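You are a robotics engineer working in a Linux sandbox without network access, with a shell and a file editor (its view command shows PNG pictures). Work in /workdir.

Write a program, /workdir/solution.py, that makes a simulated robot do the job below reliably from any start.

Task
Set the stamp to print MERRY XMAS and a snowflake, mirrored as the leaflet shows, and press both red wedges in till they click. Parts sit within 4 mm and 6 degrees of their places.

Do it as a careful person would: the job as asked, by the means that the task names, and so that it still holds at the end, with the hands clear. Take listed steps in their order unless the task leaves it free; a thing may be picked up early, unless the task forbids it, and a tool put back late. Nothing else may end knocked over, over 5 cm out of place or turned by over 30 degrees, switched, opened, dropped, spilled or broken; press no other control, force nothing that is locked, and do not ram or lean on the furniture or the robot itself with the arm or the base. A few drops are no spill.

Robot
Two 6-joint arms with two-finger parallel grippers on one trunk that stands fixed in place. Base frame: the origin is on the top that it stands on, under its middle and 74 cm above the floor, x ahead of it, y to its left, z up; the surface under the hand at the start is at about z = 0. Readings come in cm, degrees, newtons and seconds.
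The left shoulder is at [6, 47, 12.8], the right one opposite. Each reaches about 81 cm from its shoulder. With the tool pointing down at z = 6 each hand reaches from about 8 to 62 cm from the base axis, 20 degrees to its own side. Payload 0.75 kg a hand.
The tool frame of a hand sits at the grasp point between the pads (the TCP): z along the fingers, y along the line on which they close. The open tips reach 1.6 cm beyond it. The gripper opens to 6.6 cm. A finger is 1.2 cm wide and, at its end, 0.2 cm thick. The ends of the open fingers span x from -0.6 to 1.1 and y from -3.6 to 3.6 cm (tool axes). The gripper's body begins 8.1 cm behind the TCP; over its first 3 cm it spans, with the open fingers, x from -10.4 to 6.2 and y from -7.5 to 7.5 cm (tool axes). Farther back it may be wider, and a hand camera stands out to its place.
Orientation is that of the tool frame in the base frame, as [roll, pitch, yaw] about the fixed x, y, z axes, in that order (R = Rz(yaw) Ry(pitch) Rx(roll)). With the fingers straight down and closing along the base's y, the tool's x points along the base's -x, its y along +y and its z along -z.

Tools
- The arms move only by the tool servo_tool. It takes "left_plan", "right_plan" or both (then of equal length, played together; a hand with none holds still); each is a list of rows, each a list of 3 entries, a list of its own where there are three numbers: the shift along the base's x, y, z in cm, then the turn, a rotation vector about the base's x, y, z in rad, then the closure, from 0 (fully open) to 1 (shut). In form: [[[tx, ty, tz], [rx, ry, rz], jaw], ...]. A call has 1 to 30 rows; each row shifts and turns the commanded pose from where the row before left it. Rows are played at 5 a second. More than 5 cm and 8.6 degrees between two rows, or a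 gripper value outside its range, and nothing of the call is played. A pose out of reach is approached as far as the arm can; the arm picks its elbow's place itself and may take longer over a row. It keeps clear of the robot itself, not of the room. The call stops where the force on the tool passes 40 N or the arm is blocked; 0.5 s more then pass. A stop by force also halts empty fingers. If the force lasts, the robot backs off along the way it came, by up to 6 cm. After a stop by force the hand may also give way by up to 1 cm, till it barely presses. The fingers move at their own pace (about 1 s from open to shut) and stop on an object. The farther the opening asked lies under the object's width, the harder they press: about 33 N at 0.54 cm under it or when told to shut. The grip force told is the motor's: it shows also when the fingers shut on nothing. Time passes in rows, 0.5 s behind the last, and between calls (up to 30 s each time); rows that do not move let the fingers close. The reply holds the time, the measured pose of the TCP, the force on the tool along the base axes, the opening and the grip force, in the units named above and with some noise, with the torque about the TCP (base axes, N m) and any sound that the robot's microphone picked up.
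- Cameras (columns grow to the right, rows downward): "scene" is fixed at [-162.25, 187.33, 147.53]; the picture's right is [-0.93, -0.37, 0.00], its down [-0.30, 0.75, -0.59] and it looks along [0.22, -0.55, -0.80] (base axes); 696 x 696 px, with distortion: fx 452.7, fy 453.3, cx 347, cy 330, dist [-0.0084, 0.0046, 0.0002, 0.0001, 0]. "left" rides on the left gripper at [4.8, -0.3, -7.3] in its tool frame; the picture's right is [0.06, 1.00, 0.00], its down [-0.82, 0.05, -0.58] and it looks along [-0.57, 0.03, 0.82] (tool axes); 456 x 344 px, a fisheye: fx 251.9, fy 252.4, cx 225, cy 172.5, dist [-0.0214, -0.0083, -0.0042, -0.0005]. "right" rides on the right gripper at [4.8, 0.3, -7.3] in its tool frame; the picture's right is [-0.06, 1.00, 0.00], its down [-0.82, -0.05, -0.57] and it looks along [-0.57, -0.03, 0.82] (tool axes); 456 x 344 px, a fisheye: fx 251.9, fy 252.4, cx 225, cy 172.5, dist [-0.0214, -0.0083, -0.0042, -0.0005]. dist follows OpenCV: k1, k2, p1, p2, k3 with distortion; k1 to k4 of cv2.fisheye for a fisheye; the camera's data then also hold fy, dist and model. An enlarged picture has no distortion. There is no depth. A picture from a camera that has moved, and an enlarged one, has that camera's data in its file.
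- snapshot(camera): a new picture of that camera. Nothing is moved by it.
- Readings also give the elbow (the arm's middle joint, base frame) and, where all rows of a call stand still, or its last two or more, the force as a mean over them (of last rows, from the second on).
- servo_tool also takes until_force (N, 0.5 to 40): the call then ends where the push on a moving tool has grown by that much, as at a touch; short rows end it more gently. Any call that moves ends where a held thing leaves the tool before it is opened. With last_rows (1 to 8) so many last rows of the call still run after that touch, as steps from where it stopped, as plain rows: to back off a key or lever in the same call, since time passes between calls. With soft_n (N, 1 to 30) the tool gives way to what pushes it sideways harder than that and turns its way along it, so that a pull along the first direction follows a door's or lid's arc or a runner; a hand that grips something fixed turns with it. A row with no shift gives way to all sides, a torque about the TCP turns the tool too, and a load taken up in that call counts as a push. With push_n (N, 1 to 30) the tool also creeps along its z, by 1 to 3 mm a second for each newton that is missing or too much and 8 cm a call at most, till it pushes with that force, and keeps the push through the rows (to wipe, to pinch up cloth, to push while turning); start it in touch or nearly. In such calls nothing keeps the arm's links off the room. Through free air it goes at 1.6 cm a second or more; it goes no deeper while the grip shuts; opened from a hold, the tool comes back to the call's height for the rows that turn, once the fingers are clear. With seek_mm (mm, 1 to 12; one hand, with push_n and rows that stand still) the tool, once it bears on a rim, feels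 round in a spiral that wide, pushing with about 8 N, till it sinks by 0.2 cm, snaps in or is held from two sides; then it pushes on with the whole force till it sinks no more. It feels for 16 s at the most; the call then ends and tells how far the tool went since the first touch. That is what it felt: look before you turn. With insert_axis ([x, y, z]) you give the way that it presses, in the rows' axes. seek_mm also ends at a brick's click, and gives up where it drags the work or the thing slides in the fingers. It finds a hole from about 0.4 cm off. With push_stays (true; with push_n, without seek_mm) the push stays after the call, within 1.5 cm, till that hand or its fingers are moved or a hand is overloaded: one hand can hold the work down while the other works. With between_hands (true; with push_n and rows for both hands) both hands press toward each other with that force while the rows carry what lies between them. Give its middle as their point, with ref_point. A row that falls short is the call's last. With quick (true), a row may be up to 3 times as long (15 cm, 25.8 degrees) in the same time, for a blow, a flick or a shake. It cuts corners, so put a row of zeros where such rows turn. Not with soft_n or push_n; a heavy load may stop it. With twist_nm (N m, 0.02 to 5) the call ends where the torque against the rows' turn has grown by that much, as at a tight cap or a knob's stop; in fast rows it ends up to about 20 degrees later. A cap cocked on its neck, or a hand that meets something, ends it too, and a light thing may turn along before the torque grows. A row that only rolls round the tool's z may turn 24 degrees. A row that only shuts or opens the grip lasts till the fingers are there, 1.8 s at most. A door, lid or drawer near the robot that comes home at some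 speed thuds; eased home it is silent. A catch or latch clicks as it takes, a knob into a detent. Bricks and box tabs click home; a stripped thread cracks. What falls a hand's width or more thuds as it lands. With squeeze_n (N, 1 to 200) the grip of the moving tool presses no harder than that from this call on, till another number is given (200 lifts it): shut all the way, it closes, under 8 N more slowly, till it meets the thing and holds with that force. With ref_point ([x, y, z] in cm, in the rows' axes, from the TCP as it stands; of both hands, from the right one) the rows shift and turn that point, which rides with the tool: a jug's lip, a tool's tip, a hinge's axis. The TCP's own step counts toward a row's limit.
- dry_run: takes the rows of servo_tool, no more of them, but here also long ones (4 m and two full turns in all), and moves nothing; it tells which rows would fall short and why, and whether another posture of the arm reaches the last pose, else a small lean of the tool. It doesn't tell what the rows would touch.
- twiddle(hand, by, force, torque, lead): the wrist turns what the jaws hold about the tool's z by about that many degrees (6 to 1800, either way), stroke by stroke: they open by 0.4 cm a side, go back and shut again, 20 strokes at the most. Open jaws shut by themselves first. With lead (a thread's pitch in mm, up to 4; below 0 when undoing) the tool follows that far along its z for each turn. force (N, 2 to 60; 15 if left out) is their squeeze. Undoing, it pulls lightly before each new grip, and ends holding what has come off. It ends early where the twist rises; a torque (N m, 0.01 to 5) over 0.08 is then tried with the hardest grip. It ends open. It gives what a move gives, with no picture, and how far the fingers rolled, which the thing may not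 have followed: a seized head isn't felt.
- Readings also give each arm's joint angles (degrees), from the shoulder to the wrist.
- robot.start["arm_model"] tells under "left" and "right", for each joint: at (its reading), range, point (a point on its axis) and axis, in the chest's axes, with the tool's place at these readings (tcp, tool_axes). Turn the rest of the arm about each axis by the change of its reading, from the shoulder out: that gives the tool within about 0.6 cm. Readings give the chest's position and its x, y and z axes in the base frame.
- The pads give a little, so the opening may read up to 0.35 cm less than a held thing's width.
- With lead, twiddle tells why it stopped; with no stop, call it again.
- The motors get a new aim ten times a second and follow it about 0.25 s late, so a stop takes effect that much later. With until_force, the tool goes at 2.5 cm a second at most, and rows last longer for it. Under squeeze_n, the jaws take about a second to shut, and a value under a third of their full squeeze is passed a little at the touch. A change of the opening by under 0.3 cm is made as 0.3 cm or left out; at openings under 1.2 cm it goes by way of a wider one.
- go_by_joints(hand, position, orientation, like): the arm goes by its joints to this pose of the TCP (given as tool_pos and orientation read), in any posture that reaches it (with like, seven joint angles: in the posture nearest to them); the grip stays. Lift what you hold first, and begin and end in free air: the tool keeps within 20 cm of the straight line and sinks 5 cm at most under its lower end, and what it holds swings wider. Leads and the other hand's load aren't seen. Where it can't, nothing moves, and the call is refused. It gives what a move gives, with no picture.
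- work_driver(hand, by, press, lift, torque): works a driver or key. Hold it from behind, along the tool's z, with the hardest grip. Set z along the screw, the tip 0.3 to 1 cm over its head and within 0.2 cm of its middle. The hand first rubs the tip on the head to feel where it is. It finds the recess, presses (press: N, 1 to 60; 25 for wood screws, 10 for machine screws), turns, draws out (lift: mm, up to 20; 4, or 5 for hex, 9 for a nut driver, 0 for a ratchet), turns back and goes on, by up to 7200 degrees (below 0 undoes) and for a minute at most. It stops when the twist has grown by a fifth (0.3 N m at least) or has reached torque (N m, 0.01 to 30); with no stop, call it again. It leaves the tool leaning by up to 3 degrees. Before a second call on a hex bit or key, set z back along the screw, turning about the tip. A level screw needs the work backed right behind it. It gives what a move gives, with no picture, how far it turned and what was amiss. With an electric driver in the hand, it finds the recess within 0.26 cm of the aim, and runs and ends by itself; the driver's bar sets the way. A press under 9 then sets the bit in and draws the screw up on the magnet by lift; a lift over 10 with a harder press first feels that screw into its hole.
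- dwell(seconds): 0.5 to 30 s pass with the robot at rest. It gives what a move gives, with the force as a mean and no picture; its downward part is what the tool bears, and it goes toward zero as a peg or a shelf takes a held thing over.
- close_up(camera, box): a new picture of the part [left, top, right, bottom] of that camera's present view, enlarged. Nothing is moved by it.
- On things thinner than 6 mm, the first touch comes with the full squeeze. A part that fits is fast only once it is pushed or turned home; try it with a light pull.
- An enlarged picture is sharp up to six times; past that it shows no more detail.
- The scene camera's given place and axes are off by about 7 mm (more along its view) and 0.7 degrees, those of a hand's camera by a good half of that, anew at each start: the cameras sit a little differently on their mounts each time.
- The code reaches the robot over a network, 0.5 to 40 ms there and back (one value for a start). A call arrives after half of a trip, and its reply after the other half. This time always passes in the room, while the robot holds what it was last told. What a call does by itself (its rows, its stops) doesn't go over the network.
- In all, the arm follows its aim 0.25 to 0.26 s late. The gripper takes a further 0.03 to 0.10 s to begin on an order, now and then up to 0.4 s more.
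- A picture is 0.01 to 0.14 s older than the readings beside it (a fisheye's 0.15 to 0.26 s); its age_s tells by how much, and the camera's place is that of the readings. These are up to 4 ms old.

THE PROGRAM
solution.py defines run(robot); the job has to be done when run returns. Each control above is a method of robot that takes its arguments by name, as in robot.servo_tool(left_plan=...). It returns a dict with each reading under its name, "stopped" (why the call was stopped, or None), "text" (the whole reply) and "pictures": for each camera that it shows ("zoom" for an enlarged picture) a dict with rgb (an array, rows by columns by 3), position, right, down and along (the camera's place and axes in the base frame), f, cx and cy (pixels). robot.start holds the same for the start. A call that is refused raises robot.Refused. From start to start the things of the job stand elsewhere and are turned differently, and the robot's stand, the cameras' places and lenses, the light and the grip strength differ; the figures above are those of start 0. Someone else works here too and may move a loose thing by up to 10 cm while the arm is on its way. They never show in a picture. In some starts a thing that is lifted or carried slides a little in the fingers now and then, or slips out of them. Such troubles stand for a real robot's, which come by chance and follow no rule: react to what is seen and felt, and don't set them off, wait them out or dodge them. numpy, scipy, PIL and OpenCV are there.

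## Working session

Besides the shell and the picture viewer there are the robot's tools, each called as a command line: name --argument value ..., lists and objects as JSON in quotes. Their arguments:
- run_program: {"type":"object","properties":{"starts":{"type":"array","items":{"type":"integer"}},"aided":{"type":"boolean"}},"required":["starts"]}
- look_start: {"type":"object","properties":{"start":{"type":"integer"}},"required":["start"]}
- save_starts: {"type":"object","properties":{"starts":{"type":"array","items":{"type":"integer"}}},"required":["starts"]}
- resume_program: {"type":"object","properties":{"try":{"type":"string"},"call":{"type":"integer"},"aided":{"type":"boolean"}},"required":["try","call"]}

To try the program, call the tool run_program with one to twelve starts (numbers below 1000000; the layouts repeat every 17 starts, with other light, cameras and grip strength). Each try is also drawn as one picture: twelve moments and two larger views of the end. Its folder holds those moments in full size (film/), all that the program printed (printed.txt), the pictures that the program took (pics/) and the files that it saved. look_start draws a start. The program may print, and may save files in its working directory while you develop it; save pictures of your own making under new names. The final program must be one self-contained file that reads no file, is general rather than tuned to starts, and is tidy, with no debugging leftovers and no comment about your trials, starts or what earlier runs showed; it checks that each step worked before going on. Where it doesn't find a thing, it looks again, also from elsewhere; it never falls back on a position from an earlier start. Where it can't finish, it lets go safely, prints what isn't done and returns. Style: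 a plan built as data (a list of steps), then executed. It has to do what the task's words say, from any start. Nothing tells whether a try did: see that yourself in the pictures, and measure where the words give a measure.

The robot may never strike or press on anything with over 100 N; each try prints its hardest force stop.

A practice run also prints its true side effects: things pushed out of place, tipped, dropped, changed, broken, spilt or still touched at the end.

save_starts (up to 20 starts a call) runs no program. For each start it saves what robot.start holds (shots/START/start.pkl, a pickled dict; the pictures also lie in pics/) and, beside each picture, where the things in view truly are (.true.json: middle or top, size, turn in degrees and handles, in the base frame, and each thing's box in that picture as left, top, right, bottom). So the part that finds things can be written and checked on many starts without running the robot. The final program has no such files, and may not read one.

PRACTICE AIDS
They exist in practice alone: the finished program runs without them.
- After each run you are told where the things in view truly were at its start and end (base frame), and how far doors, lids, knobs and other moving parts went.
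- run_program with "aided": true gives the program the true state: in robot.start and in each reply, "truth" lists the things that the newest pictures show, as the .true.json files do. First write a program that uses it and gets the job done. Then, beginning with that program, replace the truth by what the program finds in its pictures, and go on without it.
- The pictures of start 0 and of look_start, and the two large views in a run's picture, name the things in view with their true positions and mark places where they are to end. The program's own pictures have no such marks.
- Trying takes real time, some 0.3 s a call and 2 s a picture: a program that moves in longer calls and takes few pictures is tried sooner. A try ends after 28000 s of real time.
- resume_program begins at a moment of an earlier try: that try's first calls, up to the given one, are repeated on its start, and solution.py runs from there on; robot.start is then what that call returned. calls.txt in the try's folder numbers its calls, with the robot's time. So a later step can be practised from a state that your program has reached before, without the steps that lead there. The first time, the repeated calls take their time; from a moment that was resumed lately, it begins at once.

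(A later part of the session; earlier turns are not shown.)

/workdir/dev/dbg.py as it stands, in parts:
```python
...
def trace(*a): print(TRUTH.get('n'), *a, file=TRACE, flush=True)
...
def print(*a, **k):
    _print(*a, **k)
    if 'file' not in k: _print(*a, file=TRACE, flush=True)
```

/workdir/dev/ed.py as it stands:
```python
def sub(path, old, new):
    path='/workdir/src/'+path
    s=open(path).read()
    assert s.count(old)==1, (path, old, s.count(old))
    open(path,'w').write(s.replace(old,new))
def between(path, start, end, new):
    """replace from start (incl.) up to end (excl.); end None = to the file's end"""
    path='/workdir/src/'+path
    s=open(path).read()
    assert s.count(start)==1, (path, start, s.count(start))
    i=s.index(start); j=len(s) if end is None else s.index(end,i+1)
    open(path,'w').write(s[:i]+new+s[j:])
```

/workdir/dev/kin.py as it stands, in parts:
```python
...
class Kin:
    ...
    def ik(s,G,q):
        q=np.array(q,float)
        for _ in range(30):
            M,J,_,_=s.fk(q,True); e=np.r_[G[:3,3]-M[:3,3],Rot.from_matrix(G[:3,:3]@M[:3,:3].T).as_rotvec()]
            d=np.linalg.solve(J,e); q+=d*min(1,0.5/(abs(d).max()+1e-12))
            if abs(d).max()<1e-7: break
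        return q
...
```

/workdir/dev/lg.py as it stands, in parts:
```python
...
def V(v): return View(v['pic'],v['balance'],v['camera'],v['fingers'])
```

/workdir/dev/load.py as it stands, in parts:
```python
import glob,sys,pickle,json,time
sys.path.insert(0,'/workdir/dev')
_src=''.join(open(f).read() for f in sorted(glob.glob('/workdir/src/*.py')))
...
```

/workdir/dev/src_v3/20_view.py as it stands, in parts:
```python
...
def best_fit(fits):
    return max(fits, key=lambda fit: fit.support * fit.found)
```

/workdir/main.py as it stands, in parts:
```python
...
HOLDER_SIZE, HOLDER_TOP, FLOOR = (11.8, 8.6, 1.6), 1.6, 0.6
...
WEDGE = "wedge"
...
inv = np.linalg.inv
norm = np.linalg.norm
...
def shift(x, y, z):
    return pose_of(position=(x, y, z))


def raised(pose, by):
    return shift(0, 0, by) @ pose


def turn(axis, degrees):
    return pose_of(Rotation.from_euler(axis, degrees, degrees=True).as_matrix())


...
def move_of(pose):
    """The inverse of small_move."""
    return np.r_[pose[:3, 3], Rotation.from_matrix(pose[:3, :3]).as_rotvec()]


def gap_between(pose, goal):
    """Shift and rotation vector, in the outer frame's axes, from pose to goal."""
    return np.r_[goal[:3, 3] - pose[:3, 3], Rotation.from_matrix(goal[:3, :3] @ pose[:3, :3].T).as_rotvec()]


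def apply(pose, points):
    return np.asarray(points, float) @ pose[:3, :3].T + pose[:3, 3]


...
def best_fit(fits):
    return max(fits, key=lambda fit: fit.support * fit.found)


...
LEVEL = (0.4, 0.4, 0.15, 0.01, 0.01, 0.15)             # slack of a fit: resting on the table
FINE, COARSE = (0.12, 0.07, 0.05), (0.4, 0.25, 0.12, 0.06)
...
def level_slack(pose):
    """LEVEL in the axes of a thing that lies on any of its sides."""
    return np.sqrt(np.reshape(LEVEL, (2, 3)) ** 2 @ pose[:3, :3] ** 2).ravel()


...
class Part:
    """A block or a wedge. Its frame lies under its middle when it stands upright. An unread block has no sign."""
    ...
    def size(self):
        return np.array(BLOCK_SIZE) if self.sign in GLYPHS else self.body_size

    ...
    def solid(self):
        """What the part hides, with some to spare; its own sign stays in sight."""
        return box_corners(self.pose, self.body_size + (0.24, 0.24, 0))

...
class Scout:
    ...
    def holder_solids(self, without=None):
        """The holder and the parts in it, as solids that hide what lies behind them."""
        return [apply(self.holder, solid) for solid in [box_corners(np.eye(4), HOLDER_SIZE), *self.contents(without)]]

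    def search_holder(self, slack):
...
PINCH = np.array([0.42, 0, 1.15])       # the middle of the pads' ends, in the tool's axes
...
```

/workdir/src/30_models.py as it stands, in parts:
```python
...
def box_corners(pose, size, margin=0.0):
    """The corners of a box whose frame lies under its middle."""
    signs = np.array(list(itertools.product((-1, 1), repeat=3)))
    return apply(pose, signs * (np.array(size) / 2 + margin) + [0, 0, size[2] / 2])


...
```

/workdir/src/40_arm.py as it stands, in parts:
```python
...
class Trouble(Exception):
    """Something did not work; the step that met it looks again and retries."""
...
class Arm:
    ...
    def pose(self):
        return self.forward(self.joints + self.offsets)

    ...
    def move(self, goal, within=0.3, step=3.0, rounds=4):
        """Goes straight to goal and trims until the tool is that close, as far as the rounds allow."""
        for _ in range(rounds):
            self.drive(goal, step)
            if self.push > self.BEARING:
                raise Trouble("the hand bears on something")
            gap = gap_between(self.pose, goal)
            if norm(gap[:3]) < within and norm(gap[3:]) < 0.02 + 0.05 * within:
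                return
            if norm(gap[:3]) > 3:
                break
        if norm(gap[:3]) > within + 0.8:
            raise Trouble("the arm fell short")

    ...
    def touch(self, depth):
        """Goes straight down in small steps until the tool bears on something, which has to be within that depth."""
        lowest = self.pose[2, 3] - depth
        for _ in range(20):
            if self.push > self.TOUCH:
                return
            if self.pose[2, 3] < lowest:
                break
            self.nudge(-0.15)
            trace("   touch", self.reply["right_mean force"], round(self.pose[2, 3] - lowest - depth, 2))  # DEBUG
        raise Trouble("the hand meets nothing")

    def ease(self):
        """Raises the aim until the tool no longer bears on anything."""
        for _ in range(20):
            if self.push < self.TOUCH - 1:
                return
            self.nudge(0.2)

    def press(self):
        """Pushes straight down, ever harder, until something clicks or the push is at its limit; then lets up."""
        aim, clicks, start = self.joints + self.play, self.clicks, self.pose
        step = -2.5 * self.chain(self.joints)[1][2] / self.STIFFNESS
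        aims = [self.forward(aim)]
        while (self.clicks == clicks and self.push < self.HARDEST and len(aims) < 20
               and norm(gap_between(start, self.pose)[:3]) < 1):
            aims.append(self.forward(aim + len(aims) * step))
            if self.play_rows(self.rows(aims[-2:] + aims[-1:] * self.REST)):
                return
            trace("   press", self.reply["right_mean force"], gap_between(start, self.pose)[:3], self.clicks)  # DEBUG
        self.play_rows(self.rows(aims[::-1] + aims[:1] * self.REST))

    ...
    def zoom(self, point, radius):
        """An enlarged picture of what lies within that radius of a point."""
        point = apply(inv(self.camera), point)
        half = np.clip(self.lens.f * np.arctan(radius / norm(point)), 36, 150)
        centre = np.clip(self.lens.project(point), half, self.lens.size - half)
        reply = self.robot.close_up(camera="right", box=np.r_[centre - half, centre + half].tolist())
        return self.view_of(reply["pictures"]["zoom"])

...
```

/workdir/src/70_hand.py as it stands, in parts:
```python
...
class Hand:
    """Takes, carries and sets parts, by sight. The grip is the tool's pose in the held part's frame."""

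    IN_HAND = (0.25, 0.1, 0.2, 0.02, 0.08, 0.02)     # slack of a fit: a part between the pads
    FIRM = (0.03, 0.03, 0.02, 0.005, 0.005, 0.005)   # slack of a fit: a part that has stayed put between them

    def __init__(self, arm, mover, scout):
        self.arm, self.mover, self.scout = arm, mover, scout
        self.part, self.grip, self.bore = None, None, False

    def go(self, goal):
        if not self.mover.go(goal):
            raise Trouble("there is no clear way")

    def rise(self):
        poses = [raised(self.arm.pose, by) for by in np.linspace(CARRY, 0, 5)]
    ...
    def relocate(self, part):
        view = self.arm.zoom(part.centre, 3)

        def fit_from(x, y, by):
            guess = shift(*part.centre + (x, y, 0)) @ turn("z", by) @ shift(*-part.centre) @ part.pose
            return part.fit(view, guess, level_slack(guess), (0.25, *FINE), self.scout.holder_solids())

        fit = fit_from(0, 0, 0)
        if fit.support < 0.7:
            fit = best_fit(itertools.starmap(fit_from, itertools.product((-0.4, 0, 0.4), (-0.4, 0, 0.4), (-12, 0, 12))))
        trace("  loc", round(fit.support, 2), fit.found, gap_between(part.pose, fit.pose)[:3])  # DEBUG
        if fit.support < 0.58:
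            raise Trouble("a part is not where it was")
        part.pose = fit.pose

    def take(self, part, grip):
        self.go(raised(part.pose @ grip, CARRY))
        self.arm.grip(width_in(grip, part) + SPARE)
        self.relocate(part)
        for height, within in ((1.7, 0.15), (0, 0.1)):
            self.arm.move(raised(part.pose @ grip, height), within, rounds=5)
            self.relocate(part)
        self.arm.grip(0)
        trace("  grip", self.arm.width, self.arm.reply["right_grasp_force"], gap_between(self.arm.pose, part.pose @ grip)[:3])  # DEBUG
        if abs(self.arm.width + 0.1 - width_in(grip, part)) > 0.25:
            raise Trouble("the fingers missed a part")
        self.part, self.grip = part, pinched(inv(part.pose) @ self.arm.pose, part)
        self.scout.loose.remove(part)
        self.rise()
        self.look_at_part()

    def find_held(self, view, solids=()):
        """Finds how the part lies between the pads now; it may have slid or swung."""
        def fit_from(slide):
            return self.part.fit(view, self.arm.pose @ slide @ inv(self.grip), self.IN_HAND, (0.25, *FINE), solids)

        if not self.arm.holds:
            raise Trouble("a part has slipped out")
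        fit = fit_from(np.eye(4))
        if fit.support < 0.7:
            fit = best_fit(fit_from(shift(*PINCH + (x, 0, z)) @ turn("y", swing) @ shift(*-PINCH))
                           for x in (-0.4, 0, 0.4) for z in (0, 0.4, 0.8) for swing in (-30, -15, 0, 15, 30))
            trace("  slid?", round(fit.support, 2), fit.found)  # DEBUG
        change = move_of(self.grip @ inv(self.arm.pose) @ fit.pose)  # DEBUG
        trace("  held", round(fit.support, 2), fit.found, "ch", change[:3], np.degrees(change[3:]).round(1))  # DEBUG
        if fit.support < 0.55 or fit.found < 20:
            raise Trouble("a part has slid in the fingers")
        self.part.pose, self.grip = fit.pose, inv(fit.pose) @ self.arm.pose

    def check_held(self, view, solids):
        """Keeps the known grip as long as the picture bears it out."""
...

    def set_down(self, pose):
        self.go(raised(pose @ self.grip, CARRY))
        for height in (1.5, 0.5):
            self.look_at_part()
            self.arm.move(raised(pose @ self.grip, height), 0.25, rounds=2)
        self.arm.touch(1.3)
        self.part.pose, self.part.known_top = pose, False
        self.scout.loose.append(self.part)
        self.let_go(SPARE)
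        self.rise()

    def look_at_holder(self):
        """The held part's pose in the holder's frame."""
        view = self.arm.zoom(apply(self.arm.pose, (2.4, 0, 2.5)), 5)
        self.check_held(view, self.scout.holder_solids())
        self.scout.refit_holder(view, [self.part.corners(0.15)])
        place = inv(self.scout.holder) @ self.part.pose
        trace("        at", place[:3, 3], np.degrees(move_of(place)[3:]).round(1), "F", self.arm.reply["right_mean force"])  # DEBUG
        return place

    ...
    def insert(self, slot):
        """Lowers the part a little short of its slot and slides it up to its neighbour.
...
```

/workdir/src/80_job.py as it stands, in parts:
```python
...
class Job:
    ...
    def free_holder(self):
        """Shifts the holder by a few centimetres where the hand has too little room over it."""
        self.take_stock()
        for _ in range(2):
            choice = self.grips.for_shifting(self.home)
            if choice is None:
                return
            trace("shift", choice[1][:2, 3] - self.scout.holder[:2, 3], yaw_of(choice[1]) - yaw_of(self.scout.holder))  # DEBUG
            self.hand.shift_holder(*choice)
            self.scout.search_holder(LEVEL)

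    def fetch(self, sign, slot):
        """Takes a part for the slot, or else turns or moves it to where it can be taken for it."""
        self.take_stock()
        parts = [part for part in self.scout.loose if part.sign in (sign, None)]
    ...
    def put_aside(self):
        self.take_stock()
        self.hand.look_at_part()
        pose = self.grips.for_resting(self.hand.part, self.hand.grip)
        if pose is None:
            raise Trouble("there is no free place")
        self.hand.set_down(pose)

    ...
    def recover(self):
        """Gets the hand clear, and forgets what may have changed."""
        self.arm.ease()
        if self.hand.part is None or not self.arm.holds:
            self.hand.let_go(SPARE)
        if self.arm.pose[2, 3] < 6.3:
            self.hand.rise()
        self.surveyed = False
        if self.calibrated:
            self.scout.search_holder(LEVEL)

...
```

```bash
cd /workdir; python3 - <<'EOF'
import glob,re,numpy as np
for f in sorted(glob.glob('/workdir/runs/0[12]*_start*/trace.txt')):
    cur=None
    for l in open(f):
        m=re.match(r'\d+ (\S+) (\S+) \[',l)
        if m and m.group(1)==m.group(2): cur=m.group(1)
        m=re.search(r'held (\S+) (\d+) ch \[(.*?)\] \[(.*?)\]',l)
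        if m and cur!='wedge':
            a=np.array(m.group(3).split(),float); b=np.array(m.group(4).split(),float)
            if np.linalg.norm(a)>0.2 or np.linalg.norm(b)>3: print(f.split('/')[3],cur,l.strip())
EOF
grep -l "slipped" runs/*/printed.txt; ls runs | wc -l
```

```text
015_start1 None 322   held 0.7 72 ch [-0.23 -0.   -0.08] [-0.2  4.5 -0.2]
015_start1 None 324   held 0.59 59 ch [0.39 0.01 0.15] [ 0.3 -7.9  0.3]
015_start1 None 326   held 0.72 74 ch [-0.27 -0.   -0.06] [-0.   5.5 -0.1]
015_start1 None 328   held 0.62 61 ch [-0.82  0.01 -0.02] [-0.3 18.3 -0. ]
015_start1 None 335   held 0.96 98 ch [ 0.85 -0.    0.31] [  0.4 -20.1   0.1]
015_start1 None 341   held 0.64 66 ch [-0.43  0.02 -0.33] [-0.2  6.  -0.2]
015_start1 None 347   held 0.59 60 ch [0.42 0.01 0.17] [ 0.4 -8.7  0.4]
015_start1 None 660   held 1.0 48 ch [0.3  0.01 0.  ] [ 0.  -0.4 -0. ]
015_start2 None 543   held 1.0 55 ch [ 0.04 -0.13 -0.05] [0.  5.4 0.1]
015_start2 None 548   held 0.82 36 ch [-0.1  -0.01  0.08] [-0.1 -5.4 -0.1]
015_start6 None 261   held 0.59 56 ch [-0.62  0.04 -0.35] [-0.2  9.5 -0. ]
015_start6 None 263   held 0.65 60 ch [ 0.65 -0.04  0.13] [  0.3 -15.2  -0. ]
015_start6 None 265   held 0.6 52 ch [ 0.22 -0.03 -0.26] [  0.1 -10.3  -0. ]
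015_start6 None 297   held 0.73 69 ch [-0.36  0.07  0.4 ] [ 0.2 16.3 -0.2]
015_start6 None 301   held 0.84 80 ch [ 0.18 -0.05  0.09] [-0.6 -3.1 -0.2]
015_start6 None 305   held 0.95 90 ch [-0.11 -0.    0.09] [-0.3  3.7  0.1]
015_start6 None 309   held 0.59 58 ch [-0.38  0.03  0.06] [-0.   9.7  0.3]
015_start6 None 311   held 0.67 65 ch [ 0.24 -0.   -0.12] [ 0.  -7.   0.1]
015_start6 None 315   held 0.61 60 ch [-0.16  0.02  0.04] [0.1 4.2 0. ]
015_start6 None 319   held 0.65 54 ch [ 0.73 -0.1  -0.54] [ -0.1 -27.5   0.1]
015_start6 None 321   held 0.58 56 ch [-0.81  0.1   0.5 ] [-0.4 27.6 -0. ]
016_start0 None 158   held 0.85 82 ch [ 0.08 -0.01 -0.21] [-0.   0.9 -0.3]
016_start0 None 253   held 0.82 102 ch [-0.01 -0.   -0.23] [-0.1  0.1 -0. ]
016_start0 None 325   held 0.93 87 ch [ 0.16  0.02 -0.23] [ 0.1  0.8 -0.1]
016_start0 None 361   held 0.87 85 ch [ 0.06 -0.13 -0.21] [0.6 0.9 0.4]
016_start1 None 215   held 0.9 78 ch [-0.03  0.02 -0.22] [ 0.3 -0.  -0.1]
016_start1 None 248   held 0.98 97 ch [-0.02  0.01 -0.25] [ 0.2  0.1 -0.1]
016_start1 None 289   held 0.9 92 ch [-0.02  0.02 -0.31] [ 0.6  0.1 -0. ]
016_start1 None 483   held 1.0 50 ch [ 0.01 -0.1  -0.05] [-0.3  3.4  0.1]
016_start1 None 486   held 0.76 38 ch [-0.27  0.01 -0.06] [-0.1 12.1  0.1]
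016_start1 None 489   held 0.84 42 ch [-0.22  0.03  0.01] [ 0.1  0.1 -0.1]
016_start1 None 522   held 0.74 25 ch [ 0.41 -0.04  0.08] [  0.2 -15.6  -0.1]
016_start1 None 728   held 1.0 54 ch [ 0.02 -0.02 -0.01] [ 0.4  3.9 -0. ]
016_start1 None 731   held 0.76 34 ch [-0.11 -0.    0.07] [ 0.  -3.8  0. ]
016_start1 None 765   held 1.0 15 ch [0.19 0.01 0.26] [ -0.1 -11.7  -0.1]
016_start1 None 767   held 0.55 23 ch [-0.26  0.08  0.1 ] [-0.1  1.1 -0.1]
016_start15 None 169   held 0.98 96 ch [-0.04  0.01 -0.21] [ 0.4  0.5 -0.2]
016_start15 None 194   held 1.0 98 ch [-0.11 -0.11  0.13] [0.2 1.1 0. ]
017_start0 Y 265   held 0.91 79 ch [ 0.1   0.23 -0.12] [-0.4  0.8 -0.2]
017_start1 S 396   held 0.47 34 ch [ 0.01 -0.09 -0.77] [ 0.6 27.8  0.6]
017_start15 R 246   held 0.87 105 ch [ 0.02  0.   -0.21] [-0.6 -0.2 -0.3]
017_start15 Y 288   held 0.98 81 ch [ 0.04 -0.18 -0.11] [0.7 0.7 0. ]
017_start6 M 197   held 0.93 100 ch [-0.02  0.27 -0.05] [-0.7 -0.3  0.5]
017_start6 M 403   held 0.69 68 ch [ 0.37 -0.06  0.25] [-0.  -7.3 -0.2]
017_start6 M 433   held 0.7 65 ch [ 0.25 -0.04  0.2 ] [-0.3 -5.5 -0.5]
017_start6 M 457   held 0.66 63 ch [0.01 0.   0.12] [0.3 3.1 0.2]
017_start6 M 516   held 0.9 84 ch [-0.19  0.09 -0.21] [ 0.3 -1.6  0.2]
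017_start6 M 668   held 0.8 86 ch [ 0.15 -0.02  0.14] [ 0.  -3.5 -0.5]
017_start6 M 699   held 0.72 73 ch [ 0.19 -0.    0.1 ] [-0.4 -5.7  0. ]
017_start6 M 789   held 0.68 61 ch [ 0.15 -0.03  0.11] [-0.1 -3.  -0.3]
017_start6 M 814   held 0.65 55 ch [ 0.22 -0.01  0.1 ] [ 0.1 -5.3  0.3]
017_start6 M 816   held 0.57 52 ch [ 0.1  -0.04  0.17] [ 0.1  3.7 -0.1]
020_start1 Y 223   held 0.97 83 ch [-0.03 -0.   -0.24] [-0.   0.1  0. ]
020_start1 X 259   held 0.99 96 ch [-0.02  0.01 -0.23] [0.3 0.4 0.1]
020_start5 R 210   held 0.94 116 ch [ 0.01 -0.01 -0.2 ] [-0.3 -0.7  0.1]
020_start5 Y 245   held 0.96 81 ch [-0.01 -0.   -0.22] [-0.   0.2 -0. ]
021_start12 A 348   held 0.98 84 ch [-0.    0.   -0.22] [0. 0. 0.]
021_start13 * 408   held 0.85 67 ch [-0.03  0.01 -0.2 ] [0.1 0.2 0.1]
021_start16 M 350   held 0.85 82 ch [-0.01 -0.01 -0.24] [-0.2  0.5  0. ]
runs/011_start1/printed.txt
54
```

```bash
cd /workdir; cat > /tmp/e.py <<'EOF'
import sys; sys.path.insert(0,'/workdir/dev')
from ed import *
between('70_hand.py','    def find_held(self','    def set_down(self','''    def find_held(self, view, tolerance=0.0):
        """Finds how the part lies between the pads. A change within the tolerance leaves the known grip as it is.

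        A wedge's plain outline tells little, so it counts as having slid only where that fits clearly better.
        """
        def fit_from(slide):
            return part.fit(view, self.arm.pose @ slide @ inv(self.grip), self.IN_HAND, (0.25, *FINE), solids)

        part, solids, top = self.part, self.scout.holder_solids(), (0, 0, self.part.size[2])
        fit = part.fit(view, part.pose, self.FIRM, FINE, solids)
        trace("  firm", round(fit.support, 2), fit.found, round(norm(apply(fit.pose, top) - apply(part.pose, top)), 3))  # DEBUG
        if fit.support > 0.55 and norm(apply(fit.pose, top) - apply(part.pose, top)) < tolerance:
            return
        slid = fit_from(np.eye(4))
        if max(fit.support, slid.support) < 0.7:
            slid = best_fit(fit_from(shift(*PINCH + (x, 0, z)) @ turn("y", swing) @ shift(*-PINCH))
                            for x in (-0.4, 0, 0.4) for z in (0, 0.4, 0.8) for swing in (-30, -15, 0, 15, 30))
            trace("  slid?", round(slid.support, 2), slid.found)  # DEBUG
        if slid.support > fit.support + (0.22 if part.sign == WEDGE else -0.1):
            fit = slid
        change = move_of(self.grip @ inv(self.arm.pose) @ fit.pose)  # DEBUG
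        trace("  held", round(fit.support, 2), fit.found, "ch", change[:3], np.degrees(change[3:]).round(1))  # DEBUG
        if fit.support < 0.45 or fit.found < 14:
            raise Trouble("a part has slid in the fingers")
        part.pose, self.grip = fit.pose, inv(fit.pose) @ self.arm.pose

    def view_held(self, point, radius):
        """A picture of a point of the tool, with the held part put where the known grip has it."""
        if not self.arm.holds:
            raise Trouble("a part has slipped out")
        self.part.pose = self.arm.pose @ inv(self.grip)
        return self.arm.zoom(apply(self.arm.pose, point), radius)

    def look_at_part(self):
        self.find_held(self.view_held(PINCH, 3))

''')
sub('70_hand.py','''        view = self.arm.zoom(apply(self.arm.pose, (2.4, 0, 2.5)), 5)
        self.check_held(view, self.scout.holder_solids())
''','''        view = self.view_held((2.4, 0, 2.5), 5)
        sunk = apply(inv(self.scout.holder), self.part.pose[:3, 3])[2] < HOLDER_TOP + 0.12
        if not (sunk and self.part.sign == WEDGE):      # too little of it shows then
            self.find_held(view, tolerance=0.06)
''')
sub('40_arm.py','''            if self.push > self.BEARING:
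                raise Trouble("the hand bears on something")
            gap = gap_between(self.pose, goal)
''','''            gap = gap_between(self.pose, goal)
            if self.push > self.BEARING:
                if norm(gap[:3]) > within + 0.3:
                    raise Trouble("the hand bears on something")
                self.ease()
                return
''')
sub('40_arm.py','norm(gap_between(start, self.pose)[:3]) < 1):','norm(gap_between(start, self.pose)[:3]) < 0.5):')
EOF
python3 /tmp/e.py; cat > /tmp/a.py <<'EOF'
import sys; sys.path.insert(0,'/workdir/dev')
import load
from lg import *
load.trace=lambda *a:None
S=pickle.load(open('/tmp/heldset.pkl','rb'))
class O: pass
def run(v,grip,tol):
    st=v['state']; arm=O(); arm.pose=v['pose']; sc=O(); sc.holder_solids=lambda:[apply(st['holder'],s) for s in [box_corners(np.eye(4),HOLDER_SIZE)]+[Part(p[0],p[1]).solid() for p in st['placed']]]
    h=Hand(arm,None,sc); h.grip=grip; h.part=Part(st['held'][0],v['pose']@inv(grip))
    try: h.find_held(V(v),tol)
    except Trouble: return None
    return h.grip
rng=np.random.default_rng(0)
for wedge in (True,False):
  for mode in ('none','z0.3','z0.6','x0.3','sw12'):
    R=[]; ref=None; cnt=0
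    for rn,n,first,v,g in S:
        if (v['state']['held'][0]==WEDGE)!=wedge: continue
        if first: ref=g
        if not wedge: ref=v['state']['grip']
        z=apply(inv(v['state']['holder']),(v['pose']@inv(ref))[:3,3])[2]
        hold='look_at_holder' in v['who']
        if wedge and hold and z<1.72: continue
        cnt+=1
        if first and wedge and mode!='none': ref=run(v,ref,0) ; ref=g if ref is None else ref
        if mode!='none' and cnt%4: continue
        P={'none':np.eye(4),'z0.3':shift(0,0,.3),'z0.6':shift(0,0,.6),'x0.3':shift(.3*rng.choice([-1,1]),0,0),'sw12':shift(*PINCH)@turn('y',12*rng.choice([-1,1]))@shift(*-PINCH)}[mode]
        new=run(v,ref@P,0.06*hold)
        if new is None: R.append((9,99,first)); continue
        ch=move_of(ref@inv(new)); R.append((norm(ch[:3]),abs(np.degrees(ch[4])),first))
        if first and mode=='none': ref=new
    R=np.array(R); ok=R[:,0]<9
    print('wedge' if wedge else 'block',mode,len(R),'trouble',(~ok).sum(),'shift',np.percentile(R[ok,0],[50,90,98,100]),'swing',np.percentile(R[ok,1],[50,90,98,100]),flush=True)
EOF
time python3 /tmp/a.py
```

```text
wedge none 354 trouble 0 shift [0.   0.04 0.21 0.27] swing [0.01 0.07 0.54 1.46]
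wedge z0.3 88 trouble 0 shift [0.13 0.25 0.33 1.1 ] swing [ 1.27  2.61  9.81 44.61]
wedge z0.6 88 trouble 0 shift [0.43 0.52 0.76 0.79] swing [ 3.49  5.41  9.08 13.08]
wedge x0.3 88 trouble 0 shift [0.04 0.24 1.   1.44] swing [ 0.37 13.73 25.58 31.71]
wedge sw12 88 trouble 0 shift [0.21 0.94 1.34 1.53] swing [ 4.53 27.54 49.09 53.45]
block none 318 trouble 0 shift [0.   0.02 0.06 0.24] swing [0.   0.09 0.23 0.38]
block z0.3 79 trouble 0 shift [0.05 0.13 0.17 0.32] swing [0.25 1.26 1.85 2.57]
block z0.6 79 trouble 0 shift [0.06 0.21 0.34 0.39] swing [ 0.4   1.56  2.37 11.98]
block x0.3 79 trouble 0 shift [0.02 0.1  0.2  0.3 ] swing [0.12 1.03 2.03 3.49]
block sw12 79 trouble 0 shift [0.04 0.37 0.42 0.54] swing [ 0.27 12.   12.   12.87]
real	3m9.756s
user	3m6.819s
sys	0m2.579s
```

```bash
cd /workdir; cat > /tmp/e.py <<'EOF'
import sys; sys.path.insert(0,'/workdir/dev')
from ed import *
between('70_hand.py','    def find_held(self','    def view_held(self','''    def find_held(self, view, tolerance=0.0):
        """Finds how the part lies between the pads, and tells whether it was found.

        A change within the tolerance leaves the known grip as it is. A wedge's plain outline tells little,
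        so a wedge counts as having slid only where that fits clearly better.
        """
        part, solids, top = self.part, self.scout.holder_solids(), (0, 0, self.part.size[2])
        fit = part.fit(view, part.pose, self.FIRM, FINE, solids)
        trace("  firm", round(fit.support, 2), fit.found, round(norm(apply(fit.pose, top) - apply(part.pose, top)), 3))  # DEBUG
        if fit.support > 0.65 and norm(apply(fit.pose, top) - apply(part.pose, top)) < tolerance:
            return True
        bonus = 0.22 if part.sign == WEDGE else -0.1
        slides = (self.arm.pose @ slide @ inv(self.grip) for slide in self.SLIDES[:1 if fit.support > 0.7 else None])
        slid = first_good((part.fit(view, guess, self.IN_HAND, (0.25, *FINE), solids) for guess in slides), 0.75)
        if fit.support <= 0.7: trace("  slid?", round(slid.support, 2), slid.found)  # DEBUG
        if slid.support > fit.support + bonus:
            fit = slid
        change = move_of(self.grip @ inv(self.arm.pose) @ fit.pose)  # DEBUG
        trace("  held", round(fit.support, 2), fit.found, "ch", change[:3], np.degrees(change[3:]).round(1))  # DEBUG
        if fit.support < 0.45 or fit.found < 14:
            return False
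        part.pose, self.grip = fit.pose, inv(fit.pose) @ self.arm.pose
        return True

''')
sub('70_hand.py','''stayed put between them
''','''stayed put between them
    SLIDES = [shift(*PINCH + (x, 0, z)) @ turn("y", swing) @ shift(*-PINCH)
              for swing in (0, -15, 15, -30, 30) for x in (0, -0.4, 0.4) for z in (0, 0.4, 0.8)]
''')
sub('70_hand.py','''        self.find_held(self.view_held(PINCH, 3))
''','''        return self.find_held(self.view_held(PINCH, 3))
''')
sub('70_hand.py','''        for height in (1.5, 0.5):
            self.look_at_part()
            self.arm.move(raised(pose @ self.grip, height), 0.25, rounds=2)
        self.arm.touch(1.3)
''','''        self.look_at_part()
        self.arm.move(raised(pose @ self.grip, 1.6), 0.25, rounds=2)
        if self.look_at_part():
            self.arm.move(raised(pose @ self.grip, 0.5), 0.25, rounds=2)
        self.arm.touch(2.4)
''')
sub('70_hand.py','''        if not (sunk and self.part.sign == WEDGE):      # too little of it shows then
            self.find_held(view, tolerance=0.06)
''','''        hidden = sunk and self.part.sign == WEDGE
        if not (hidden or self.find_held(view, tolerance=0.06)):
            raise Trouble("a part has slid in the fingers")
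''')
sub('20_view.py','''    return max(fits, key=lambda fit: fit.support * fit.found)
''','''    return max(fits, key=lambda fit: fit.support * fit.found)


def first_good(fits, support):
    """The first fit with that support, or else the best."""
    poor = []
    for fit in fits:
        if fit.support >= support:
            return fit
        poor.append(fit)
    return best_fit(poor)
''')
between('70_hand.py','        def fit_from(x, y, by):','        trace("  loc"','''        guesses = (shift(*part.centre + (x, y, 0)) @ turn("z", by) @ shift(*-part.centre) @ part.pose
                   for by, x, y in itertools.product((0, -12, 12), (0, -0.4, 0.4), (0, -0.4, 0.4)))
        solids = self.scout.holder_solids()
        fit = first_good((part.fit(view, guess, level_slack(guess), (0.25, *FINE), solids) for guess in guesses), 0.8)
''')
sub('70_hand.py','''        view = self.arm.zoom(part.centre, 3)

''','''        view = self.arm.zoom(part.centre, 3)
''')
sub('80_job.py','''            self.scout.search_holder(LEVEL)

    def withdraw''','''            self.scout.search_holder(LEVEL)
        if self.hand.part is not None:
            self.put_aside()

    def withdraw''')
sub('80_job.py','"""Gets the hand clear, and forgets what may have changed."""','"""Gets the hand clear and empty, and forgets what may have changed."""')
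sub('40_arm.py','''        for _ in range(20):
            if self.push > self.TOUCH:''','''        for _ in range(30):
            if self.push > self.TOUCH:''')
EOF
python3 /tmp/e.py; dev/build.sh
```

```text
1650 main.py
```

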